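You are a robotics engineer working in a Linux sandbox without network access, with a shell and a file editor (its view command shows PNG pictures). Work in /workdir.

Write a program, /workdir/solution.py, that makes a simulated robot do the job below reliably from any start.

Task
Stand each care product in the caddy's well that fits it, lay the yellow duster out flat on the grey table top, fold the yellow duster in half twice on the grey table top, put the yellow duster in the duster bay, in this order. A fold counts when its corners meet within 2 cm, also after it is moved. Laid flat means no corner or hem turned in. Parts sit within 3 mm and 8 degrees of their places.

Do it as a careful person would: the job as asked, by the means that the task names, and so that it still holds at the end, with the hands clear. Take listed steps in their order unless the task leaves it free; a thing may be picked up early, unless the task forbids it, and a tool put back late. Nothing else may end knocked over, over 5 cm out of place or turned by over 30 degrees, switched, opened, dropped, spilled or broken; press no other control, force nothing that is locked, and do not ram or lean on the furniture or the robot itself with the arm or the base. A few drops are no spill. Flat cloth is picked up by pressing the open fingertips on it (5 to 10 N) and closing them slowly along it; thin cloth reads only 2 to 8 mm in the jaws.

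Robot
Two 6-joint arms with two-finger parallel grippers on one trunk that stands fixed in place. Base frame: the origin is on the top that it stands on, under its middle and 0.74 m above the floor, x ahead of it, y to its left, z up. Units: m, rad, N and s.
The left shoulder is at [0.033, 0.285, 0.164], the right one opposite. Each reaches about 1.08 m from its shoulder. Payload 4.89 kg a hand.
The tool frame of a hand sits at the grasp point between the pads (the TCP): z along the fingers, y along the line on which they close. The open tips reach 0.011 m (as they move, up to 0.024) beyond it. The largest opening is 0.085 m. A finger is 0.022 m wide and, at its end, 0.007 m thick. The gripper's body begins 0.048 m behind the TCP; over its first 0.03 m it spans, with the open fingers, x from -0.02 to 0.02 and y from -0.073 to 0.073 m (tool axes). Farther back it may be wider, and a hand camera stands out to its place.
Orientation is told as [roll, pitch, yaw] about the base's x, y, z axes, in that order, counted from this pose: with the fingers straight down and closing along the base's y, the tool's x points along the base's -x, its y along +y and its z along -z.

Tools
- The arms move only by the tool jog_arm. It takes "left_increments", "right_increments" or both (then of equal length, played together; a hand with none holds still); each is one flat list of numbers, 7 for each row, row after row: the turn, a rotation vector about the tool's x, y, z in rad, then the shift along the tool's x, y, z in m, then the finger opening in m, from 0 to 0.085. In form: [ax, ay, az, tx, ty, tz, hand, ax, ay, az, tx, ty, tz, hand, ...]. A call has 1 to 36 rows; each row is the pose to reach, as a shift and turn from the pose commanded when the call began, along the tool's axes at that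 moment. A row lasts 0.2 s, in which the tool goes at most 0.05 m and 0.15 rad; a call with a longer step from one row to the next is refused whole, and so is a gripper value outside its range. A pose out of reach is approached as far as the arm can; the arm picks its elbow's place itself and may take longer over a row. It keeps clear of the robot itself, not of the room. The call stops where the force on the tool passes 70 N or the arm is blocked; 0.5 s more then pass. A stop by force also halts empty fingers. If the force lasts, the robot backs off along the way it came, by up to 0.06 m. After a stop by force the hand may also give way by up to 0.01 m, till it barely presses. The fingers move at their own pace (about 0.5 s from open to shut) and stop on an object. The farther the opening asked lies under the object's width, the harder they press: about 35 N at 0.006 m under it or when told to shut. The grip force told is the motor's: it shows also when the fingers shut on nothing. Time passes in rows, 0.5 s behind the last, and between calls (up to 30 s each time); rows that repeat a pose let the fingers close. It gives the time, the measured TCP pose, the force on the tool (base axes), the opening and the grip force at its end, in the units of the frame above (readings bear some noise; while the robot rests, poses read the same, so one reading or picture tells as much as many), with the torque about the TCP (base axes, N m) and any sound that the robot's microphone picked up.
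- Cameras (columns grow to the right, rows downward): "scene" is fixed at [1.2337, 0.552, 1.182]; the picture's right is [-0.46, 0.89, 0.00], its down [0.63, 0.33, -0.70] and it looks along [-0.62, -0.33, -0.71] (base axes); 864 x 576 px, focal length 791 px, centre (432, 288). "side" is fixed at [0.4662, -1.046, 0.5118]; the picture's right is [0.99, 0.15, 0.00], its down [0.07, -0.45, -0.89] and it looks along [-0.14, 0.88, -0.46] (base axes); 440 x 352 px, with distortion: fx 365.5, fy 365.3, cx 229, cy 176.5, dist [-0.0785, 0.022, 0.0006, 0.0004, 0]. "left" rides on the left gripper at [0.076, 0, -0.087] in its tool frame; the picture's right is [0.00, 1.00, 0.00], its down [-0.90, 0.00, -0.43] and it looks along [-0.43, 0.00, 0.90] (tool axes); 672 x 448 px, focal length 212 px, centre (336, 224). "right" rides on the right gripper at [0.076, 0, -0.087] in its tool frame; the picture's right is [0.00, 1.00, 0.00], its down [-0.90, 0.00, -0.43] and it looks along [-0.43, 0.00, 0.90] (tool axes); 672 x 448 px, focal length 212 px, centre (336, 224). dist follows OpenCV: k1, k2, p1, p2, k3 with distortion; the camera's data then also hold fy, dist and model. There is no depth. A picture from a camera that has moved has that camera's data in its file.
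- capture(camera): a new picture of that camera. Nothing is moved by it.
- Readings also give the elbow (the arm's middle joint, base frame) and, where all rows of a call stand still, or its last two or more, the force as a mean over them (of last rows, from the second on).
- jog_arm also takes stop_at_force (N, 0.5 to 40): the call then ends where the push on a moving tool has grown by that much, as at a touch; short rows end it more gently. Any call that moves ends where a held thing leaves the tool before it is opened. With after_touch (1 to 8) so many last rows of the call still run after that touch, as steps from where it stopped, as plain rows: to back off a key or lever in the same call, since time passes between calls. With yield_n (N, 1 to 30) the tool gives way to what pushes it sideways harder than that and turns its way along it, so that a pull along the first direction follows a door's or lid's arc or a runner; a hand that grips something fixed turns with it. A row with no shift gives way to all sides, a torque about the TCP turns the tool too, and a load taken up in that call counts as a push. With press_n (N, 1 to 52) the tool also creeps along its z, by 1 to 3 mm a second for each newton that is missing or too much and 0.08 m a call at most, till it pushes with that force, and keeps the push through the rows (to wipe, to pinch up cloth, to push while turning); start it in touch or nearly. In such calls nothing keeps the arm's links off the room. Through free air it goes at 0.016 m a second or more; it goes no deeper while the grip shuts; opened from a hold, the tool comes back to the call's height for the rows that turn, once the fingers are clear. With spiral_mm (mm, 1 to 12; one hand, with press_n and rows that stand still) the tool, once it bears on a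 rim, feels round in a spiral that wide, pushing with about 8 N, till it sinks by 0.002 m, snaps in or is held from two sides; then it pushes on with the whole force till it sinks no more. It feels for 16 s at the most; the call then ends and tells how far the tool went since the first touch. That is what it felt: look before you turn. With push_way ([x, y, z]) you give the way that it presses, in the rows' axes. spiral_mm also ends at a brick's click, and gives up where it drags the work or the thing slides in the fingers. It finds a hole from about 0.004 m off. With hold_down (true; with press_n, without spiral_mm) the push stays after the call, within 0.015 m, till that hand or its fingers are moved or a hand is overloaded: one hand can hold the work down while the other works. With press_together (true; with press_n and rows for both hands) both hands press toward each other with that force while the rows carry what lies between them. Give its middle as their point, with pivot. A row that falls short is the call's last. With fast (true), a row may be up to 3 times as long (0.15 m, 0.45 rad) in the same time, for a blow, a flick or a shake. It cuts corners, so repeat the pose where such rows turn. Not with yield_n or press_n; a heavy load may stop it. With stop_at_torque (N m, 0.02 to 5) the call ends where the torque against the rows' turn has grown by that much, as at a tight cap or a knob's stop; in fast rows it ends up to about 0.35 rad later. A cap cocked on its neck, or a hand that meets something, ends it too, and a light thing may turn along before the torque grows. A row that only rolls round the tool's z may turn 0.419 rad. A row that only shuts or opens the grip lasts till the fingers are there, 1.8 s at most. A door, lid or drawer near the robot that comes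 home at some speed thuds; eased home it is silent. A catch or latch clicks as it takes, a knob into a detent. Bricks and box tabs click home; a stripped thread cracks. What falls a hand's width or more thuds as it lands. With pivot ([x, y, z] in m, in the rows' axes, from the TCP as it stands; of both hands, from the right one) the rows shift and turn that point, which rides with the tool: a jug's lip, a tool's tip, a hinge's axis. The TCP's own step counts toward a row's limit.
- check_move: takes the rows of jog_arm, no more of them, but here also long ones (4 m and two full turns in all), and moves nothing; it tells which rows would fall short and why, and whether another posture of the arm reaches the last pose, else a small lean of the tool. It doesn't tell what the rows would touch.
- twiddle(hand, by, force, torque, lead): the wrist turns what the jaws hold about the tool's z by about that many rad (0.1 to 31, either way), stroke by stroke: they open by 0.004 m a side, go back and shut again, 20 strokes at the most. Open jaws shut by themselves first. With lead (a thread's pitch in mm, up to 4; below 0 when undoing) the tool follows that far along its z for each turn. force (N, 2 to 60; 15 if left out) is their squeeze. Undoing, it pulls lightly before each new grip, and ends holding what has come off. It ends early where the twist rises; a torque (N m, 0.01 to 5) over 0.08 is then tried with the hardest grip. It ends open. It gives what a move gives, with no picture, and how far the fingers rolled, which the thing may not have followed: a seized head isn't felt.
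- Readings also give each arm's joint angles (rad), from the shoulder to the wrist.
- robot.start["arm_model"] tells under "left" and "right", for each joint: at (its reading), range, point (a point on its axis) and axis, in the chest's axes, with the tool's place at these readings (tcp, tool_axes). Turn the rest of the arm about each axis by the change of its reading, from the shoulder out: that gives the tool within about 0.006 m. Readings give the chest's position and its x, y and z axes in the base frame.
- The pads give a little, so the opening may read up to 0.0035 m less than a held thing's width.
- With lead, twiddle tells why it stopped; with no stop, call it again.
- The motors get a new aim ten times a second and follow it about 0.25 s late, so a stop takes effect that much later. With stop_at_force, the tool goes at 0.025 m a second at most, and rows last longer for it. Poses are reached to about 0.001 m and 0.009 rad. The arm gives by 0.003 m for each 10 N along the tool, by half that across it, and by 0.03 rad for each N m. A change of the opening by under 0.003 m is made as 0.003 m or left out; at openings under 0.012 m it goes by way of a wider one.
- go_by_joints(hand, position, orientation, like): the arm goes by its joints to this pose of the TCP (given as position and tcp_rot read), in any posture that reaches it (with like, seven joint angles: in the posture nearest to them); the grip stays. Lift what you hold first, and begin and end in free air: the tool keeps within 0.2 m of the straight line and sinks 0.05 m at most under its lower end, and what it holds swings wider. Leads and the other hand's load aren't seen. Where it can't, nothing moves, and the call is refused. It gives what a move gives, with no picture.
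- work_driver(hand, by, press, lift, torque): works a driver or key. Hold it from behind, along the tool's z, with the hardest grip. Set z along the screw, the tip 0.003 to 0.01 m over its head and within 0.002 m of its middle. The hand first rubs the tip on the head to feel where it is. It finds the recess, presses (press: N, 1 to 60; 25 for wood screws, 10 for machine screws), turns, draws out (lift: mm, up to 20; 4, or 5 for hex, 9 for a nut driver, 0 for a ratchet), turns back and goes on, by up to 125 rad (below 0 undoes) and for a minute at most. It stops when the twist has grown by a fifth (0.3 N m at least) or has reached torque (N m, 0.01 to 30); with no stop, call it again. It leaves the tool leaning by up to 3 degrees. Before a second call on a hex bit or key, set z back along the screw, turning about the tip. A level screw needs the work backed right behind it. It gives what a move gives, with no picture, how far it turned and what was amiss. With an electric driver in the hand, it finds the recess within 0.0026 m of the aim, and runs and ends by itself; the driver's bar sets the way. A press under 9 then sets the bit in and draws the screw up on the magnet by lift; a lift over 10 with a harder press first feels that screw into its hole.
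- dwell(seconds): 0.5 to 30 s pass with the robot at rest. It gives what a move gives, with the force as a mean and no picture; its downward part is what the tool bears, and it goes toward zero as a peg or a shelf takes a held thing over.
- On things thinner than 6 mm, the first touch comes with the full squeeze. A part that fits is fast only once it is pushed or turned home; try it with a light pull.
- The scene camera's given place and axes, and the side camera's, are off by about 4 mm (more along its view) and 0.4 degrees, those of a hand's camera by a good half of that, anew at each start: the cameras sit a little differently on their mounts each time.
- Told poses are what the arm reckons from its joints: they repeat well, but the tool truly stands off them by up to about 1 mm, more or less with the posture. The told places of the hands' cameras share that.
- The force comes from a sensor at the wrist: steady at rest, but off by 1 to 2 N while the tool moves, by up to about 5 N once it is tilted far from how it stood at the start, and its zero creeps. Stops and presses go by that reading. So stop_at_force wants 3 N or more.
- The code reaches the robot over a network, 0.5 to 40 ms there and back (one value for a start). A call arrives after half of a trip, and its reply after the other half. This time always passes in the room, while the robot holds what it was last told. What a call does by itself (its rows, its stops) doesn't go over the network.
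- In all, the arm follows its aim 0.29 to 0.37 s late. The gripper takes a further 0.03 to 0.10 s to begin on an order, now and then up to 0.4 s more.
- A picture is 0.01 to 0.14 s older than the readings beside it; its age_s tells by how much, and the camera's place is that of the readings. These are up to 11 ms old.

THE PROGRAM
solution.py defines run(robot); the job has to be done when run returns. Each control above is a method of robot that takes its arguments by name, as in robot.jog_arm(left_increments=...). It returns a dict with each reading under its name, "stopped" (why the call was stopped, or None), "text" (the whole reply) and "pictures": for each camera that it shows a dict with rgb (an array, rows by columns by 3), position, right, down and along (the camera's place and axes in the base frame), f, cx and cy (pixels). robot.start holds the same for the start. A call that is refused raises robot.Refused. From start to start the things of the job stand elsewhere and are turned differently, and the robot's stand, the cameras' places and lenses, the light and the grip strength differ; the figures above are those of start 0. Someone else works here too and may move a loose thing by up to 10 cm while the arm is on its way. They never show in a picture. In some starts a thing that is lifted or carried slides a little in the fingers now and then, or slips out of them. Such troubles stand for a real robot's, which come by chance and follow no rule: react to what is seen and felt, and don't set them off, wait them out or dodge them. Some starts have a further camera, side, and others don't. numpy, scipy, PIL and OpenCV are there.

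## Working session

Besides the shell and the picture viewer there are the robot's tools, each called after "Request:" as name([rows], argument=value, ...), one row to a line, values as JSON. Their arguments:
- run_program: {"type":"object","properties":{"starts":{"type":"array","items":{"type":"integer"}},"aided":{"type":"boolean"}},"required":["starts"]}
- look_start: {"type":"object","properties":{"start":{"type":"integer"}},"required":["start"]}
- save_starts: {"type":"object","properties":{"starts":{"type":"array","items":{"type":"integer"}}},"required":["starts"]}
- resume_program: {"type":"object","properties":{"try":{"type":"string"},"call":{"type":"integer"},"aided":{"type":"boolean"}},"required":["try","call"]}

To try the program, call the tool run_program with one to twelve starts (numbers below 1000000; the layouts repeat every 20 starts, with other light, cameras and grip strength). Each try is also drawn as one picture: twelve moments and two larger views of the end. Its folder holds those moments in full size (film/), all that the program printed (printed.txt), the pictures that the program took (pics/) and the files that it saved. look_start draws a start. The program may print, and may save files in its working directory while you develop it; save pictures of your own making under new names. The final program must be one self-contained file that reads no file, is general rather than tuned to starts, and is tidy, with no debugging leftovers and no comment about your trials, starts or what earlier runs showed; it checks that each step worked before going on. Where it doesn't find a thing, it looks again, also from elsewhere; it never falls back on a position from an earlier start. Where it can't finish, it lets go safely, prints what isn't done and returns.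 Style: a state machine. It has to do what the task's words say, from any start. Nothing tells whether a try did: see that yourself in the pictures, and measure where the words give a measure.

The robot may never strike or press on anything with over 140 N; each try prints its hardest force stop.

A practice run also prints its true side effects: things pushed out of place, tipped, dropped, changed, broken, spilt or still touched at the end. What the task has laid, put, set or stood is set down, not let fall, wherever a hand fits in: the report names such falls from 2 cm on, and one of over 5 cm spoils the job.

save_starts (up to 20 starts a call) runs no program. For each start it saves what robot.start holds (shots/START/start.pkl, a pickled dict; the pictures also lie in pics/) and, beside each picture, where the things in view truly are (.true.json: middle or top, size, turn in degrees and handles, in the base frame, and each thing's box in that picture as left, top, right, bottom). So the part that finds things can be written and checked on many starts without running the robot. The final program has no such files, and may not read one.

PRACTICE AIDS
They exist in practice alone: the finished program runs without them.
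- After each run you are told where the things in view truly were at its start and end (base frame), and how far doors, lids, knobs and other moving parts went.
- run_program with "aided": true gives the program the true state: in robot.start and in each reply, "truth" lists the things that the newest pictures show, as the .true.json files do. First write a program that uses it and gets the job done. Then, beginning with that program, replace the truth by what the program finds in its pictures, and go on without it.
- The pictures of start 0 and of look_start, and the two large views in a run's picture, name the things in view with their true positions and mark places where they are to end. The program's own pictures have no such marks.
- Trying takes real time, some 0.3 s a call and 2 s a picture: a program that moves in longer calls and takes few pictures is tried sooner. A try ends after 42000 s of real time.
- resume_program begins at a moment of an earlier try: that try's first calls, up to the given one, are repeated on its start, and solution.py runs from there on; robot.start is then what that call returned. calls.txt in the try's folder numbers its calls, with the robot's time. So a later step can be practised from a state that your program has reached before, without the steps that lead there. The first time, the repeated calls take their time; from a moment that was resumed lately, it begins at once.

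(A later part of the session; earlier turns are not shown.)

```bash
cd /workdir && cat src/00_head* src/10_arms* src/20_things*
```

```text
"""Stand seven care products in their wells, then spread, fold and stow a duster.

The job is a state machine (class Job, at the end). Below it lie a model of the
two arms, a motion layer, and the picture analysis for caddy, products and cloth.

A pose is the array [x, y, z, yaw, pitch, roll] of a hand's grasp point in the
base frame. Its yaw is not wrapped: it stays within half a turn of the arm's
heading, so that a straight line between two poses never winds up the wrist.
"""
import itertools
import math
import time
from collections import Counter, deque
from dataclasses import dataclass, replace
from enum import Enum, auto
from functools import cached_property

import cv2
import numpy as np
from scipy import ndimage
from scipy.spatial.transform import Rotation

HANDS = ("left", "right")
OTHER = {"left": "right", "right": "left"}
UP, AHEAD = np.array([0.0, 0.0, 1.0]), np.array([1.0, 0.0])
OPEN = 0.085


class Trouble(Exception):
    """A step has not worked; the state machine decides how to go on."""


def norm(v):
    return np.linalg.norm(v, axis=-1)


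def unit(v):
    v = np.asarray(v, float)
    return v / np.maximum(norm(v), 1e-9)[..., None]


def dot(a, b):
    return (a * b).sum(-1)


def wrap(angle, period=2 * math.pi):
    return (angle + period / 2) % period - period / 2


def bearing(v):
    v = np.asarray(v)
    return np.arctan2(v[..., 1], v[..., 0])


def direction(angle):
    return np.stack([np.cos(angle), np.sin(angle)], -1)


def across(v):
    """The plane vector v turned left by a right angle."""
    return np.stack([-v[..., 1], v[..., 0]], -1)


def at_height(xy, z):
    xy = np.asarray(xy, float)[..., :2]
    return np.concatenate([xy, np.broadcast_to(z, xy.shape[:-1])[..., None]], -1)


# ---------------------------------------------------------------- the arms

UPPER_ARM, FOREARM, WRIST_LINK, TOOL_LENGTH = 0.425, 0.392, 0.1, 0.242
SHOULDER_SIDE, FOREARM_SIDE, WRIST_SIDE = 0.138, 0.007, 0.134
WRIST_TURN = 2.95
FINGERS_DOWN = np.diag([-1.0, 1.0, -1.0])
MAST = [((0.0, 0.0, 0.03), (-0.02, 0.0, 0.09), 3, 0.048),
        ((-0.02, 0.0, 0.10), (-0.24, 0.0, 1.0), 24, 0.030)]


def make_pose(place, yaw=0.0, pitch=0.0, roll=0.0):
    place = np.asarray(place, float)
    parts = np.broadcast_arrays(place[..., 0], place[..., 1], place[..., 2], yaw, pitch, roll)
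    return np.stack(parts, -1)


def moved(pose, shift=(0.0, 0.0, 0.0), z=None):
    pose = np.array(pose, float)
    pose[..., :len(shift)] += shift
    if z is not None:
        pose[..., 2] = z
    return pose


def tool_axes(pose):
    pose = np.asarray(pose, float)
    turn = Rotation.from_euler("ZYX", pose.reshape(-1, 6)[:, 3:]).as_matrix()
    return (turn @ FINGERS_DOWN).reshape(pose.shape[:-1] + (3, 3))


def backed(pose, distance):
    """A pose drawn back along its fingers."""
    return moved(pose, -distance * tool_axes(pose)[:, 2])


def tip_length(opening):
    """How far the fingertips reach beyond the grasp point."""
    return math.sqrt(0.0571 ** 2 - (opening / 2 - 0.0049) ** 2) - 0.0325


def strung(links):
    """Balls (centres, radii) along links given as (start, end, count, radius)."""
    centres = [np.linspace(a, b, n, axis=-2) for a, b, n, _ in links]
    radii = [np.full(n, r) for _, _, n, r in links]
    return np.concatenate(centres, -2), np.concatenate(radii)


def joined(*balls):
    return np.concatenate([c for c, _ in balls], -2), np.concatenate([r for _, r in balls])


def ball_gap(a, b):
    """The least distance between two sets of balls."""
    (p, r), (q, s) = a, b
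    square = dot(p, p)[..., None] + dot(q, q)[..., None, :] - 2 * p @ np.swapaxes(q, -1, -2)
    return (np.sqrt(np.maximum(square, 0)) - r[:, None] - s).min((-1, -2))


def carried(balls, pose):
    """Balls given in the tool frame, with the tool at this pose."""
    return pose[..., None, :3] + balls[0] @ np.swapaxes(tool_axes(pose), -1, -2), balls[1]


def box_distance(*beyond):
    beyond = np.stack(beyond, -1)
    return norm(np.maximum(beyond, 0)) + np.minimum(beyond.max(-1), 0)


def bottom(balls, front=np.inf):
    """How far balls stay over a table that ends at this x."""
    centres, radii = balls
    return (box_distance(centres[..., 0] - front, centres[..., 2]) - radii).min(-1)


def finger_balls(opening):
    """Both fingers with their links, in the tool frame."""
    half, tip = opening / 2, tip_length(opening)
    knuckle = (0.055 + 0.008 * opening / OPEN, -0.063 - 0.024 * opening / OPEN)
    links = []
    for x, y in itertools.product((-1, 1), repeat=2):
        pad, joint = y * (half + 0.0035), (0.007 * x, y * (half + 0.024), tip - 0.051)
        links += [((0.007 * x, pad, tip - 0.004), (0.007 * x, pad, tip - 0.034), 4, 0.005),
                  ((0.007 * x, y * (half + 0.010), tip - 0.040), joint, 2, 0.009),
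                  (joint, (0.007 * x, y * knuckle[0], knuckle[1]), 3, 0.011),
                  ((0.013 * x, y * (half + 0.008), tip - 0.046), (0.013 * x, y * 0.014, -0.075), 3, 0.008)]
    return strung(links)


PALM = strung([((0, -0.028, -0.068), (0, 0.028, -0.068), 3, 0.021),
               ((0, 0, -0.105), (0, 0, -0.20), 4, 0.042),
               ((-0.046, -0.01, -0.092), (-0.046, 0.01, -0.092), 2, 0.022),
               ((0.055, 0, -0.108), (0.080, 0, -0.094), 2, 0.020)])


class Arm:
    """Closed-form kinematics of one arm, elbow up, for one pose or many."""

    def __init__(self, start, hand):
        self.foot = np.add(start["chest position"], start["arm_model"][hand]["point"][0])
        self.inward = -1.0 if hand == "left" else 1.0

    def heading(self, pose):
        wrist = pose[..., :3] - TOOL_LENGTH * tool_axes(pose)[..., 2] - self.foot
        side = np.arcsin(WRIST_SIDE / np.maximum(norm(wrist[..., :2]), WRIST_SIDE))
        return bearing(wrist) - self.inward * side

    def unwound(self, pose):
        pose = np.array(pose, float)
        heading = self.heading(pose)
        pose[..., 3] = heading + wrap(pose[..., 3] - heading)
        return pose

    def body(self, pose, opening):
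        """The arm's parts as balls, and the slack (m) left to its reach and joints."""
        pose = np.asarray(pose, float)
        axes, heading = tool_axes(pose), self.heading(pose)
        fingers = axes[..., 2]
        ahead = at_height(direction(heading), 0.0)
        side = self.inward * np.cross(UP, ahead)
        link = unit(np.cross(fingers, self.inward * side))
        wrist = pose[..., :3] - TOOL_LENGTH * fingers
        bend = wrist - WRIST_LINK * link
        out, high = dot(bend - self.foot, ahead), bend[..., 2] - self.foot[2]
        span = np.hypot(out, high)
        cosine = (UPPER_ARM ** 2 + span ** 2 - FOREARM ** 2) / (2 * UPPER_ARM * np.maximum(span, 1e-3))
        lean = np.arctan2(out, high) - np.arccos(np.clip(cosine, -1, 1))
        foot = np.broadcast_to(self.foot, ahead.shape)
        elbow = foot + UPPER_ARM * (np.sin(lean)[..., None] * ahead + np.cos(lean)[..., None] * UP)
        end = bend - (WRIST_SIDE - FOREARM_SIDE) * side
        slack = np.minimum.reduce([
            UPPER_ARM + FOREARM - 0.006 - span, span - 0.14, 0.2 * (lean + 1.55),
            norm((wrist - self.foot)[..., :2]) - WRIST_SIDE - 0.015,
            0.2 * (WRIST_TURN - np.abs(pose[..., 3] - heading))])
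        return {
            "slack": slack,
            "fingers": carried(finger_balls(opening), pose),
            "palm": carried(PALM, pose),
            "wrist": strung([(wrist, wrist - 0.02 * fingers, 2, 0.046),
                             (wrist, bend - 0.02 * link, 4, 0.044),
                             (bend, end - 0.02 * side, 4, 0.044)]),
            "forearm": strung([(end, elbow + FOREARM_SIDE * side, 10, 0.047)]),
            "trunk": strung([(foot - 0.15 * UP, foot - 0.11 * UP, 2, 0.076),
                             (foot - 0.06 * UP, foot + 0.02 * UP, 3, 0.064),
                             (foot, foot + 0.165 * side, 5, 0.064),
                             (foot + SHOULDER_SIDE * side, elbow + SHOULDER_SIDE * side, 11, 0.056),
                             (elbow, elbow + 0.165 * side, 4, 0.064)]),
        }


def whole(body):
    return joined(*(body[part] for part in ("fingers", "palm", "wrist", "forearm", "trunk")))


def own_gap(body, front):
    """The room that an arm keeps from its limits, from itself, from the mast and from the table."""
    hand = joined(body["fingers"], body["palm"])
    return np.minimum.reduce([body["slack"] + 0.02, ball_gap(joined(hand, body["wrist"]), body["trunk"]),
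                              ball_gap(hand, body["forearm"]), ball_gap(whole(body), strung(MAST)),
                              bottom(body["fingers"], front) + 0.04,
                              bottom(joined(body["palm"], body["wrist"]), front) + 0.005])


# ---------------------------------------------------------------- the things


@dataclass
class Wire:
    """Points on a solid's edges, each with its tangent and the normals of the two faces there.

    An edge that is not sharp shows only where it is part of the silhouette.
    """
    points: np.ndarray
    tangents: np.ndarray
    faces: np.ndarray
    sharp: np.ndarray

    @classmethod
    def of(cls, pieces):
        pieces = [np.broadcast_arrays(*(np.asarray(part, float) for part in piece)) for piece in pieces]
        points, tangents, first, second, sharp = map(np.concatenate, zip(*pieces))
        return cls(points, tangents, np.array([first, second]), sharp[:, 0] > 0)

    def shown(self, eyes):
        first, second = (eyes @ faces.T > dot(faces, self.points) for faces in self.faces)
        return (first != second) | (first & self.sharp)


def line(a, b, first, second, sharp=True, step=0.004):
    """A straight piece of a wire."""
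    a, b = np.asarray(a, float), np.asarray(b, float)
    count = max(1, round(norm(b - a) / step))
    return a + (np.arange(count)[:, None] + 0.5) / count * (b - a), (b - a) / count, first, second, sharp


def ring(middle, radius, square, first, second, sharp=True, step=0.004):
    """A round or square piece of a wire; its two faces are given as (outward, upward)."""
    count = 4 * max(3, round(radius * math.pi / 2 / step))
    share = (np.arange(count) + 0.5) / count
    out = at_height(direction((np.floor(4 * share) / 4 if square else share) * 2 * math.pi), 0.0)
    along = np.cross(UP, out)
    points = middle + radius * (out + square * along * (8 * share[:, None] % 2 - 1))
    tangents = along * radius * (8 if square else 2 * math.pi) / count
    return points, tangents, first[0] * out + first[1] * UP, second[0] * out + second[1] * UP, sharp


@dataclass(frozen=True)
class Kind:
    """A product. Its profile lists (height, radius, colour from there on) in mm from the foot up."""
    name: str
    grip_height: float
    well: tuple
    well_radius: float
    profile: tuple
    square: bool = False

    @cached_property
    def outline(self):
        return np.array([row[:2] for row in self.profile]) / 1000

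    @property
    def height(self):
        return self.outline[-1, 0]

    @property
    def radius(self):
        return self.outline[:, 1].max()

    @property
    def width(self):
        return 2 * float(np.interp(self.grip_height, *self.outline.T))

    @cached_property
    def faces(self):
        """The normals (outward, upward) of the bottom, of each band and of the top."""
        rise, widening = unit(np.diff(self.outline, axis=0)).T
        return np.vstack([(0, -1), np.column_stack([rise, -widening]), (0, 1)])

    @cached_property
    def wire(self):
        colours = [row[2] for row in self.profile]
        pieces = []
        for i, (height, radius) in enumerate(self.outline):
            sharp = i + 1 == len(colours) or (i > 0 and colours[i] != colours[i - 1])
            pieces.append(ring(height * UP, radius, self.square, *self.faces[i:i + 2], sharp))
        half = math.pi / (4 if self.square else 20)
        for (low, r0), (top, r1), (out, up) in zip(self.outline, self.outline[1:], self.faces[1:]):
            for angle in np.arange(half, 2 * math.pi, 2 * half) if top - low > 0.004 else ():
                spoke = direction(angle) * (math.sqrt(2) if self.square else 1.0)
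                sides = [at_height(out * direction(angle + turn), up) for turn in (-half, half)]
                pieces.append(line(at_height(r0 * spoke, low), at_height(r1 * spoke, top), *sides, False, 0.007))
        return Wire.of(pieces)

    @cached_property
    def skin(self):
        """Patches of the surface: places, normals scaled by their share of their colour, colour numbers."""
        rows = []
        edges = np.vstack([self.outline, (self.height, 0.0)])
        for a, b, face, (_, _, colour) in zip(edges, edges[1:], self.faces[1:], self.profile):
            count = round(norm(b - a) / 0.012 + 0.2)
            for share, angle in itertools.product((np.arange(count) + 0.5) / max(count, 1), range(8)):
                height, radius = a + share * (b - a)
                out = direction(math.pi / 2 * (angle // 2) if self.square else math.pi / 4 * angle)
                area = norm(b - a) / count * radius
                rows.append([*radius * out, height, *area * face[0] * out, area * face[1], list(COLOURS).index(colour)])
        points, normals, colours = np.split(np.array(rows), [3, 6], 1)
        colours = colours[:, 0].astype(int)
        return points, normals / np.bincount(colours, norm(normals))[colours, None], colours


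# Middle and spread of log(red / green), log(blue / green) and log(green), with the table's grey as white.
COLOURS = {
    "gold": ((0.2, -0.6, 0.0), (0.13, 0.25, 0.7)),
    "sage": ((-0.11, -0.03, -0.45), (0.06, 0.09, 0.5)),
    "steel": ((0.0, 0.02, 0.0), (0.08, 0.08, 0.8)),
    "amber": ((0.33, -0.52, -0.4), (0.1, 0.16, 0.65)),
    "blue": ((-0.22, 0.44, -0.7), (0.2, 0.2, 0.8)),
    "white": ((0.0, 0.0, 0.1), (0.07, 0.07, 0.55)),
    "red": ((0.95, -0.05, -1.05), (0.33, 0.16, 0.6)),
    "brown": ((0.45, -0.5, -0.95), (0.17, 0.33, 0.5)),
    "black": ((0.04, 0.0, -1.1), (0.1, 0.1, 0.6)),
    "beech": ((0.19, -0.3, -0.4), (0.08, 0.11, 0.5)),
    "bristle": ((0.07, -0.19, 0.0), (0.08, 0.09, 0.7)),
}
KINDS = (
    Kind("beeswax tin", 0.038, (0.023, 0.0), 0.0285,
         ((0, 26.5, "gold"), (1, 27.7, "gold"), (40.5, 28.1, "gold"), (43, 26.3, "gold"))),
    Kind("paint pot", 0.047, (-0.026, 0.077), 0.024,
         ((0, 21.2, "sage"), (2.5, 23, "sage"), (51, 23.2, "steel"), (59, 23.3, "steel"))),
    Kind("filler stick", 0.047, (0.033, 0.074), 0.0096,
         ((0, 7.9, "amber"), (1, 8.9, "amber"), (59, 8.9, "amber"), (60, 7.9, "amber")), square=True),
    Kind("scratch pen", 0.060, (-0.038, 0.020), 0.009,
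         ((0, 7, "blue"), (1.5, 8.2, "blue"), (73, 8.3, "blue"), (75, 7, "blue"))),
    Kind("glue bottle", 0.046, (0.031, -0.0738), 0.0155,
         ((0, 13.8, "white"), (1.8, 15.1, "white"), (54.5, 15.1, "white"), (63, 7.8, "red"),
          (72, 7.7, "red"), (88, 2.8, "red"))),
    Kind("oil bottle", 0.064, (-0.029, -0.0798), 0.0195,
         ((0, 17.3, "brown"), (1.5, 18.7, "brown"), (74.5, 18.8, "brown"), (88.4, 12, "black"),
          (102, 12.2, "black"), (105, 11.5, "black"))),
    Kind("wax brush", 0.068, (-0.037, -0.025), 0.0115,
         ((0, 9.6, "beech"), (1, 10.9, "beech"), (59, 11.2, "steel"), (77.5, 11.5, "bristle"),
          (98, 12.3, "bristle"), (106, 9, "bristle"))),
)
BLOCK_HALF, BLOCK_TOP, WELL_FLOOR = (0.06, 0.11), 0.0275, 0.006
BAY_MIDDLE, BAY_HALF, BAY_FLOOR = (0.162, 0.0), (0.102, 0.104), 0.006
WALL, WALL_TOP = 0.006, 0.0345


def turned_axes(yaw, tilt=0.0):
    return tool_axes(make_pose((0, 0, 0), yaw, tilt)) @ FINGERS_DOWN


@dataclass
class Product:
    """Where a product is: the middle of its foot, and the yaw and tilt of its axis."""
    kind: Kind
    origin: np.ndarray
    yaw: float = 0.0
    tilt: float = 0.0

    @cached_property
    def axes(self):
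        return turned_axes(self.yaw, self.tilt)

    @property
    def wire(self):
        return self.kind.wire

    @property
    def upright(self):
        return abs(self.tilt) < 0.3

    @property
    def middle(self):
        return self.point(self.kind.height / 2)

    def point(self, height):
        return self.origin + height * self.axes[..., 2]

    def distance(self, points):
        local = (points - self.origin) @ self.axes
        out = np.abs(local[..., :2]).max(-1) if self.kind.square else norm(local[..., :2])
        high = local[..., 2]
        return box_distance(out - np.interp(high, *self.kind.outline.T), np.maximum(high - self.kind.height, -high))


def caddy_wire():
    (back, side), front = BLOCK_HALF, BAY_MIDDLE[0] + BAY_HALF[0]
    x, y = np.eye(3)[:2]
    pieces = [ring((*kind.well, BLOCK_TOP), kind.well_radius, kind.square, (0, 1), (-1, 0)) for kind in KINDS]
    for z, flat in ((BLOCK_TOP, UP), (0.0, -UP)):
        pieces.append(line((-back, -side, z), (-back, side, z), flat, -x))
        pieces += [line((-back, s * side, z), (back, s * side, z), flat, s * y) for s in (-1, 1)]
    for z, flat, inset in ((WALL_TOP, UP, 0.0), (0.0, -UP, 0.0), (WALL_TOP, UP, WALL)):
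        out, end, half = (-1 if inset else 1), front + WALL - inset, side - inset
        pieces.append(line((end, -half, z), (end, half, z), flat, out * x, step=0.008))
        pieces += [line((back, s * half, z), (end, s * half, z), flat, out * s * y, step=0.008) for s in (-1, 1)]
    return Wire.of(pieces)


@dataclass
class Caddy:
    """The caddy's frame: on the table under the middle of its block of wells, x towards the bay."""
    origin: np.ndarray
    yaw: float
    wire = caddy_wire()

    @cached_property
    def axes(self):
        return turned_axes(self.yaw)

    def to_base(self, points):
        return self.origin + np.asarray(points) @ self.axes.T

    def seat(self, kind):
        return Product(kind, self.to_base([*kind.well, WELL_FLOOR]), self.yaw)

    def distance(self, points):
        x, y, z = np.moveaxis((points - self.origin) @ self.axes, -1, 0)
        block = box_distance(np.abs(x) - BLOCK_HALF[0], np.abs(y) - BLOCK_HALF[1], z - BLOCK_TOP)
        bay = box_distance(np.abs(x - BAY_MIDDLE[0]) - BAY_HALF[0], np.abs(y) - BAY_HALF[1])
        return np.minimum(block, box_distance(np.abs(bay - WALL / 2) - WALL / 2, z - WALL_TOP))

    def footprint(self, points):
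        """How far points lie outside the caddy, seen from above."""
        x, y, _ = np.moveaxis((at_height(points, 0.0) - self.origin) @ self.axes, -1, 0)
        front = BAY_MIDDLE[0] + BAY_HALF[0] + WALL
        return box_distance(np.maximum(x - front, -BLOCK_HALF[0] - x), np.abs(y) - BLOCK_HALF[1])


def room_gap(balls, things):
    centres, radii = balls
    gaps = [(thing.distance(centres) - radii).min(-1) for thing in things]
    return np.minimum.reduce(gaps + [np.full(centres.shape[:-2], 1.0)])
```

```bash
cd /workdir && cat src/30_motion* src/40_pictures* src/44_outline*
```

```text
# ---------------------------------------------------------------- moving

ROWS_PER_CALL, ROW_SHIFT, ROW_TURN = 36, 0.045, 0.135
OWN_MARGIN, ARMS_MARGIN = 0.012, 0.02
GIVE_PER_NEWTON = 0.0003
PARKING = {"left": make_pose([[0.50, 0.50, 0.40]]),
           "right": make_pose([[0.50, -0.50, 0.40], [0.53, -0.42, 0.40], [0.56, -0.34, 0.40], [0.58, -0.26, 0.40]])}


def row_count(a, b, step=ROW_SHIFT):
    turn = Rotation.from_matrix(tool_axes(a).T @ tool_axes(b)).magnitude()
    turn = max(turn, norm(b[3:] - a[3:]))
    return max(1, math.ceil(norm(b[:3] - a[:3]) / step - 1e-6), math.ceil(turn / ROW_TURN))


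def traced(poses, step=ROW_SHIFT):
    """All rows along straight lines through these poses, the first included."""
    lines = [np.linspace(a, b, row_count(a, b, step) + 1)[1:] for a, b in zip(poses, poses[1:])]
    return np.concatenate([np.asarray(poses[:1], float)] + lines)


class Hands:
    """Drives the two hands and keeps track of what they were told."""

    def __init__(self, robot):
        self.robot = robot
        self.arm = {hand: Arm(robot.start, hand) for hand in HANDS}
        self.reading = dict(robot.start)
        self.aim = {hand: self.pose(hand) for hand in HANDS}
        self.opening = {hand: min(self.width(hand), OPEN) for hand in HANDS}
        self.parked = {hand: PARKING[hand][0] for hand in HANDS}
        self.load = dict.fromkeys(HANDS)
        self.out_of_reach, self.table_front = [], np.inf

    def pose(self, hand):
        roll, pitch, yaw = self.reading[f"{hand}_tcp_rot"]
        return self.arm[hand].unwound(make_pose(self.reading[f"{hand}_position"], yaw, pitch, roll))

    def width(self, hand):
        return self.reading[f"{hand}_width"]

    def body(self, hand, pose=None):
        return self.arm[hand].body(self.aim[hand] if pose is None else pose, self.opening[hand])

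    def call(self, name, **arguments):
        try:
            reply = getattr(self.robot, name)(**arguments)
        except self.robot.Refused as refusal:
            raise Trouble(f"{name} was refused: {refusal}") from refusal
        self.reading.update(reply)
        return reply

    def increments(self, hand, poses, openings):
        axes = tool_axes(self.aim[hand])
        turns = Rotation.from_matrix(axes.T @ tool_axes(poses)).as_rotvec()
        shifts = (poses[:, :3] - self.aim[hand][:3]) @ axes
        return np.column_stack([turns, shifts, np.clip(openings, 0, OPEN)]).ravel().tolist()

    def play(self, rows, openings=None, **options):
        """Play rows of poses for one hand or both; tells why they stopped, or None."""
        count = len(next(iter(rows.values())))
        openings = {hand: np.broadcast_to((openings or {}).get(hand, self.opening[hand]), count)
                    for hand in rows}
        for first in range(0, count, ROWS_PER_CALL):
            part = slice(first, first + ROWS_PER_CALL)
            lists = {f"{hand}_increments": self.increments(hand, np.asarray(poses[part]), openings[hand][part])
                     for hand, poses in rows.items()}
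            stopped = self.call("jog_arm", **lists, **options)["stopped"]
            for hand, poses in rows.items():
                self.aim[hand], self.opening[hand] = np.array(poses[part][-1]), float(openings[hand][part][-1])
                self.follow(hand, 0.0 if stopped or "press_n" in options else 0.006)
                push = options.get("press_n", 0.0) * tool_axes(self.aim[hand]) @ options.get("push_way", UP)
                self.aim[hand][:3] += GIVE_PER_NEWTON * push
            if stopped:
                return stopped
        return None

    def follow(self, hand, tolerance):
        """Take the aim from the readings where the rows no longer tell it."""
        pose = self.pose(hand)
        if norm(pose[3:] - self.aim[hand][3:]) > 0.03:
            self.aim[hand] = pose
        elif norm(pose[:3] - self.aim[hand][:3]) >= tolerance:
            self.aim[hand][:3] = pose[:3]

    def rows_through(self, paths, step):
        """The rows that go through lists of poses, the hands in step."""
        paths = {hand: [self.aim[hand], *np.reshape(path, (-1, 6))] for hand, path in paths.items()}
        rows = {hand: [] for hand in paths}
        for leg in range(1, max(map(len, paths.values()))):
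            ends = {hand: (path[min(leg, len(path)) - 1], path[min(leg, len(path) - 1)])
                    for hand, path in paths.items()}
            count = max(row_count(a, b, step) for a, b in ends.values())
            for hand, (a, b) in ends.items():
                rows[hand] += list(np.linspace(a, b, count + 1)[1:])
        return rows

    def move(self, paths, step=ROW_SHIFT, openings=None, **options):
        return self.play(self.rows_through(paths, step), openings, **options)

    def go(self, paths, step=ROW_SHIFT, openings=None):
        """A move through free air, which has to arrive."""
        stopped = self.move(paths, step, openings)
        if stopped:
            raise Trouble(stopped)
        for hand, path in paths.items():
            goal = np.reshape(path, (-1, 6))[-1]
            if norm(self.pose(hand)[:3] - goal[:3]) > 0.012 or norm(self.pose(hand)[3:] - goal[3:]) > 0.06:
                self.out_of_reach.append((hand, goal))
                raise Trouble(f"the {hand} hand fell short")

    def grip(self, openings):
        return self.play({hand: [self.aim[hand]] for hand in openings}, openings)

    def open_to(self, openings):
        if any(abs(opening - self.opening[hand]) > 0.002 for hand, opening in openings.items()):
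            self.grip(openings)

    def rise(self, height):
        """Draw each hand that is lower straight up to this height."""
        for hand in HANDS:
            if self.aim[hand][2] < height - 0.005:
                self.move({hand: moved(self.aim[hand], z=height)})

    def reachable(self, hand, poses):
        """Which poses are not like one that this hand has fallen short of."""
        fine = np.ones(poses.shape[:-1], bool)
        for goal in (goal for tried, goal in self.out_of_reach if tried == hand):
            off = poses - goal
            fine &= (norm(off[..., :3]) > 0.04) | (np.abs(off[..., 3]) > 0.45) | (norm(off[..., 4:]) > 0.12)
        return fine

    def gap(self, hand, poses, opening, things, other=None):
        """The room that each pose leaves; below zero it must not be used."""
        body = self.arm[hand].body(poses, opening)
        balls = whole(body)
        gaps = [own_gap(body, self.table_front) - OWN_MARGIN, room_gap(balls, things),
                ball_gap(balls, whole(self.body(OTHER[hand], other))) - ARMS_MARGIN]
        if self.load[hand] is not None:
            gaps.append(room_gap(carried(self.load[hand], poses), things))
        return np.minimum.reduce(gaps)

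    def route(self, hand, goal, things, lowest=0.0):
        """The shortest of a few simple ways to a pose that keeps clear, or None."""
        start, ways = self.aim[hand], [[goal]]
        for z in (0.0, 0.16, 0.22, 0.32, 0.42):
            z = max(z, start[2], goal[2], lowest)
            first, last = moved(start, z=z), moved(goal, z=z)
            ways.append([first, last, goal])
            for x, share in itertools.product((0.36, 0.48), (0.15, 0.5, 0.85)):
                via = first + share * (last - first)
                via[0] = max(via[0], x)
                ways += [[via, goal], [first, via, last, goal]]
        ends = self.gap(hand, np.array([start, goal]), self.opening[hand], things)
        for way in sorted(ways, key=lambda way: len(traced([start] + way))):
            poses = traced([start] + way, 0.02)
            travelled = np.minimum(norm(poses[:, :2] - start[:2]), norm(poses[:, :2] - goal[:2]))
            needed = np.minimum(0.012, min(ends[0], max(ends[1], 0.0)) - 0.001 + 0.3 * travelled)
            if poses[travelled > 0.001, 2].min(initial=1.0) >= lowest - 1e-6:
                if (self.gap(hand, poses, self.opening[hand], things) >= needed).all():
                    return way
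        return None

    def travel(self, hand, goal, things, opening=None, lowest=0.0):
        goal = self.arm[hand].unwound(goal)
        way = self.route(hand, goal, things, lowest)
        if way is None:
            self.out_of_reach.append((hand, goal))
            raise Trouble(f"no clear way for the {hand} hand")
        self.go({hand: way}, openings=None if opening is None else {hand: opening})

    def choose_parking(self, things):
        for hand, poses in PARKING.items():
            gaps = room_gap(whole(self.body(hand, poses)), things)
            self.parked[hand] = poses[np.argmax(np.minimum(gaps, 0.015))]

    def arrange(self, goals, things, openings=None, lowest=0.0):
        """Bring the hands to these poses and park a hand that has none: together if that is clear, else in turn."""
        goals = {hand: self.arm[hand].unwound(goals.get(hand, self.parked[hand])) for hand in HANDS}
        openings = {hand: (openings or {}).get(hand, OPEN) for hand in HANDS}
        count = max(row_count(self.aim[hand], goals[hand], 0.02) for hand in HANDS)
        lines = {hand: np.linspace(self.aim[hand], goals[hand], count + 1) for hand in HANDS}
        gaps = [self.gap(hand, lines[hand], max(openings[hand], self.opening[hand]), things, lines[OTHER[hand]])
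                for hand in HANDS]
        if np.min(gaps) > 0.008 and min(line[:, 2].min() for line in lines.values()) >= lowest:
            self.go(goals, openings=openings)
            return
        self.open_to({hand: min(openings[hand], self.opening[hand]) for hand in HANDS})
        waiting = [hand for hand in HANDS if norm(self.aim[hand] - goals[hand]) > 0.005]
        if len(waiting) == 2 and all(self.route(hand, goals[hand], things, lowest) is None for hand in HANDS):
            for hand in sorted(HANDS, key=lambda hand: self.route(hand, self.parked[hand], things, lowest) is None):
                self.travel(hand, self.parked[hand], things, lowest=lowest)
        waiting.sort(key=lambda hand: (self.route(hand, goals[hand], things, lowest) is None, -goals[hand][2]))
        for hand in waiting:
            self.travel(hand, goals[hand], things, openings[hand], lowest)
        self.open_to(openings)


# ---------------------------------------------------------------- pictures


def sampled(image, pixels):
    """The image's values at these pixels, interpolated; zero outside it."""
    flat = np.float32(pixels).reshape(-1, 2)
    padded = np.resize(flat, (max(1, -(-len(flat) // 1024)), 1024, 2))
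    values = cv2.remap(image, padded, None, cv2.INTER_LINEAR).reshape(-1, *image.shape[2:])
    return values[:len(flat)].reshape(pixels.shape[:-1] + image.shape[2:])


def blurred(image, sigma):
    return cv2.GaussianBlur(image, (0, 0), sigma)


class Picture:
    """A hand camera's picture, with the table's grey as its white and the arms masked."""

    def __init__(self, shot, arms, mount=np.zeros(6)):
        self.shot = shot
        self.focal, self.centre = shot["f"], np.array([shot["cx"], shot["cy"]]) - 0.5
        self.remount(mount)
        rgb = np.asarray(shot["rgb"], np.float32) + 2
        size = rgb.shape[1::-1]
        pixels = np.stack(np.meshgrid(*(np.arange(1.5, n, 4) for n in size)), -1)
        ranges = self.free_ranges(self.rays(pixels), arms)
        self.nearness = cv2.resize(1 / ranges, size)
        self.free = np.float32(self.nearness < 0.25)
        self.colour = rgb / self.table_grey(rgb[2::4, 2::4], self.on_plane(pixels, 0.0), np.isinf(ranges))

    def remount(self, mount):
        """Set the camera's place and axes, corrected by a turn and a shift in its own frame."""
        told = np.array([self.shot[key] for key in ("right", "down", "along")])
        self.axes = Rotation.from_rotvec(mount[:3]).as_matrix() @ told
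        self.place = self.shot["position"] + mount[3:] @ told

    def free_ranges(self, rays, balls):
        """How far each ray goes before it meets one of the balls."""
        centres, radii = balls[0] - self.place, balls[1]
        ahead = (dot(centres, centres) - radii ** 2 > 0.02 ** 2) & (centres @ self.axes[2] > 0)
        centres, radii = np.float32(centres[ahead]), np.float32(radii[ahead])
        met = np.float32(rays) @ centres.T > np.sqrt(dot(centres, centres) - radii ** 2)
        return np.where(met, norm(centres) - radii, np.inf).min(-1, initial=np.inf)

    @staticmethod
    def table_grey(rgb, places, free):
        dull = rgb.min(-1) > 0.68 * rgb.max(-1)
        near = (np.abs(places[..., 0] - 0.28) < 0.25) & (np.abs(places[..., 1]) < 0.55)
        samples = rgb[free & dull & near & (rgb.mean(-1) > 60)]
        return np.median(samples if len(samples) > 200 else rgb[free], 0)

    def project(self, points):
        local = (points - self.place) @ self.axes.T
        return self.centre + self.focal * local[..., :2] / np.maximum(local[..., 2:], 1e-3)

    def rays(self, pixels):
        return unit(at_height((pixels - self.centre) / self.focal, 1.0) @ self.axes)

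    def on_plane(self, pixels, z):
        rays = self.rays(pixels)
        return self.place + rays * ((self.place[2] - z) / np.maximum(-rays[..., 2:], 1e-3))

    def sees(self, pixels):
        return sampled(self.free, pixels) > 0.99

    def shows(self, points):
        """Which points lie in the picture with no arm in front of them."""
        pixels = self.project(points)
        inside = ((pixels > 0) & (pixels < np.subtract(self.free.shape[::-1], 1))).all(-1)
        return inside & (sampled(self.nearness, pixels) * norm(points - self.place) < 0.9)

    @cached_property
    def tints(self):
        """log(red / green), log(blue / green) and log(green) for each pixel."""
        red, green, blue = np.moveaxis(np.log(blurred(self.colour, 0.7) + 0.02), -1, 0)
        return np.dstack([red - green, blue - green, green])

    @cached_property
    def slopes(self):
        """How fast brightness and colour change across and down the picture, in shade as in light."""
        smooth = blurred(self.colour, 0.7)
        level = blurred(self.colour, 2.0) + 0.08
        slopes = []
        for order in ((1, 0), (0, 1)):
            slope = cv2.Scharr(smooth, cv2.CV_32F, *order) / (32 * level)
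            grey = slope.mean(-1, keepdims=True)
            slopes.append(grey + 2.0 * (slope - grey))
        return slopes

    @cached_property
    def grain(self):
        """The edges as a field: twice their direction, with a length of one where they are clear."""
        x, y = self.slopes
        field = np.dstack([dot(y, y) - dot(x, x), -2 * dot(x, y)])
        return blurred(field / (dot(x, x) + dot(y, y) + 0.004)[..., None], 0.8)


def yellowness(colour):
    """Near 0 for the table, up to 0.3 for oak, over 0.4 for the duster."""
    return 1 - colour[..., 2] / np.maximum(colour[..., :2].min(-1), 0.05)


# ---------------------------------------------------------------- seeing the duster

SIDE = 0.32
MAP_CORNER, MAP_CELL, MAP_SHAPE = np.array([0.0, -0.66]), 0.0015, (440, 880)
MAP = MAP_CORNER + MAP_CELL * np.stack(np.indices(MAP_SHAPE), -1)


def disc(radius):
    size = 2 * round(radius / MAP_CELL) + 1
    return cv2.getStructuringElement(cv2.MORPH_ELLIPSE, (size, size))


@dataclass
class Corner:
    """A corner of an outline with its two edges, as directions and straight lengths."""
    place: np.ndarray
    edges: np.ndarray
    lengths: np.ndarray

    @property
    def angle(self):
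        return math.acos(np.clip(self.edges[0] @ self.edges[1], -1, 1))

    @property
    def inward(self):
        return unit(self.edges.sum(0))


class Outline:
    """The duster's outline on the table, counterclockwise in even steps."""
    STEP = 0.002

    def __init__(self, mask, unseen):
        contour = max(cv2.findContours(np.uint8(mask), cv2.RETR_EXTERNAL, cv2.CHAIN_APPROX_NONE)[0], key=len)
        cells = contour[:, 0, ::-1]
        line = ndimage.gaussian_filter1d(MAP_CORNER + MAP_CELL * cells, 1.0, axis=0, mode="wrap")
        line = np.vstack([line, line[:1]])
        way = np.concatenate([[0], np.cumsum(norm(np.diff(line, axis=0)))])
        steps = np.arange(0, way[-1], self.STEP)
        self.points = np.stack([np.interp(steps, way, line[:, k]) for k in range(2)], -1)
        if dot(across(self.points), np.roll(self.points, -1, 0)).sum() < 0:
            self.points = self.points[::-1]
        self.area = mask.sum() * MAP_CELL ** 2
        self.middle = MAP[mask].mean(0)
        self.cut = cv2.dilate(np.uint8(unseen), disc(0.004))[tuple(cells.T)].mean()
        self.corners = self.find_corners()

    def run(self, index, first, last):
        """The points from first to last (m) along the outline, counted from one of them."""
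        steps = np.arange(round(abs(first) / self.STEP), round(abs(last) / self.STEP) + 1)
        return self.points[(index + int(np.sign(last)) * steps) % len(self.points)]

    def edge(self, index, way):
        """The straight edge that leaves a point: a point on it, its direction and its length."""
        near = self.run(index, 0.008, way * 0.04)
        heading = unit(near[-4:].mean(0) - near[:4].mean(0))
        points = self.run(index, 0.0, way * 1.6 * SIDE)
        chords = unit(points[5:] - points[0])
        bulge = np.tril(np.abs(across(chords) @ (points[5:] - points[0]).T)).max(1)
        bent = np.flatnonzero(bulge > 0.004 + 0.035 * norm(points[5:] - points[0]))
        end = points[5:][bent[0] - 1 if len(bent) else -1]
        return near.mean(0), heading, norm(end - points[0])

    def find_corners(self):
        reach = round(0.016 / self.STEP)
        ahead, behind = (np.roll(self.points, k, 0) - self.points for k in (-reach, reach))
        bend = wrap(bearing(ahead) - bearing(-behind))
        peaks = (bend == ndimage.maximum_filter1d(bend, 2 * reach + 1, mode="wrap")) & (bend > 0.5)
        corners = []
        for index in np.flatnonzero(peaks):
            (a, u, m), (b, v, n) = self.edge(index, 1), self.edge(index, -1)
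            place = self.points[index]
            if abs(across(u) @ v) > 0.5:
                crossing = a + u * (across(b - a) @ v) / (across(u) @ v)
                place = crossing if norm(crossing - place) < 0.006 else place
            corners.append(Corner(place, np.array([u, v]), np.array([m, n])))
        return corners

    def distance(self, points):
        """How far points lie outside the outline."""
        contour = np.float32(self.points)
        return np.array([-cv2.pointPolygonTest(contour, (float(x), float(y)), True) for x, y in points])

    def inward(self, point):
        """The direction from a point of the outline into the cloth."""
        around = direction(np.arange(36) * math.pi / 18)
        return unit(around[self.distance(point + 0.04 * around) < 0].sum(0) + 0.01 * (self.middle - point))

    @cached_property
    def frame(self):
        """The corners, counterclockwise, between the four straight lines that follow the outline best."""
        corners = cv2.boxPoints(cv2.minAreaRect(np.float32(self.points))).astype(float)
        if across(corners[1] - corners[0]) @ (corners[2] - corners[1]) < 0:
            corners = corners[::-1]
        normals, offsets = [], []
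        for a, b in zip(corners, np.roll(corners, -1, 0)):
            along, inside = np.array([unit(b - a), across(unit(b - a))]) @ (self.points - (a + b) / 2).T
            near = (np.abs(along) < 0.4 * norm(b - a)) & (inside < 0.04)
            slope, offset = np.polyfit(along[near], inside[near], 1) if near.sum() > 20 else (0.0, 0.0)
            normals.append(across(unit(b - a)) - np.clip(slope, -0.3, 0.3) * unit(b - a))
            offsets.append(normals[-1] @ (a + b) / 2 + offset)
        return np.array([np.linalg.solve([normals[i - 1], normals[i]], [offsets[i - 1], offsets[i]]) for i in range(4)])

    @property
    def sides(self):
        return norm(np.roll(self.frame, -1, 0) - self.frame)

    def frame_towards(self, way):
        """The frame's corners, beginning with the side that faces this way."""
        inwards = across(unit(np.roll(self.frame, -1, 0) - self.frame))
        return np.roll(self.frame, -np.argmin(inwards @ way), 0)

    def side_towards(self, way):
        """Both ends of the frame's side that faces this way, and the direction from it into the cloth."""
        ends = self.frame_towards(way)[:2]
        return ends, across(unit(ends[1] - ends[0]))

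    def tip(self, frame, index):
        """The cloth's corner near that of a frame, placed by the edges close to it."""
        tip = frame[index]
        edges = unit(frame[[index - 1, (index + 1) % 4]] - tip)
        for reach in (0.06, 0.03):
            local = ((self.points - tip) @ np.linalg.inv(edges)).T
            offsets = [aside[(np.abs(along / reach - 0.6) < 0.4) & (np.abs(aside) < 0.025)]
                       for aside, along in (local, local[::-1])]
            if min(map(len, offsets)) > 5:
                tip = tip + [np.median(offset) for offset in offsets] @ edges
        return tip

    def tips_towards(self, way):
        """The cloth's corners, beginning with the side that faces this way."""
        return np.array([self.tip(self.frame_towards(way), index) for index in range(4)])

    @property
    def dent(self):
        """How far the cloth falls short of its frame, as it does at a turned-in corner."""
        return self.distance(np.linspace(self.frame, np.roll(self.frame, -1, 0), 20).reshape(-1, 2)).max()


class TableMap:
    """Finds the duster from above, and remembers the yellow paint marks that it must ignore."""

    def __init__(self):
        self.marks = np.zeros(MAP_SHAPE, bool)

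    @staticmethod
    def yellow(picture, caddy, points):
        """Which of these points look like the duster, and which are in view."""
        over_caddy = caddy.footprint(points) < 0.015
        pixels = picture.project(at_height(points, np.where(over_caddy, BAY_FLOOR + 0.004, 0.002)))
        colour = sampled(picture.colour, pixels)
        seen = picture.sees(pixels) & (norm(points - caddy.to_base((-0.02, 0, 0))[:2]) > 0.07)
        glaring = sampled(np.asarray(picture.shot["rgb"], np.uint8), pixels)[..., 0] > 250
        least = np.where(over_caddy, 0.38, np.where(glaring, 0.15, 0.29))
        return seen & (yellowness(colour) > least) & (colour[..., 0] > 0.3), seen

    def outline(self, picture, caddy, learn=True):
        yellow, seen = self.yellow(picture, caddy, MAP)
        yellow = cv2.morphologyEx(np.uint8(yellow), cv2.MORPH_OPEN, disc(0.0015)) > 0
        labels, count = ndimage.label(yellow & ~self.marks)
        sizes = np.bincount(labels.ravel())[1:]
        if not count or sizes.max() * MAP_CELL ** 2 < 0.008:
            return None
        cloth = ndimage.binary_fill_holes(labels == 1 + sizes.argmax())
        apart = seen & (cv2.dilate(np.uint8(cloth), disc(0.02)) == 0) & (caddy.footprint(MAP) > 0.015)
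        if learn:
            self.marks[apart] = cv2.dilate(np.uint8(yellow & apart), disc(0.003))[apart] > 0
        cloth |= yellow & self.marks & (cv2.morphologyEx(np.uint8(cloth), cv2.MORPH_CLOSE, disc(0.12)) > 0)
        return Outline(cloth, ~seen)
```

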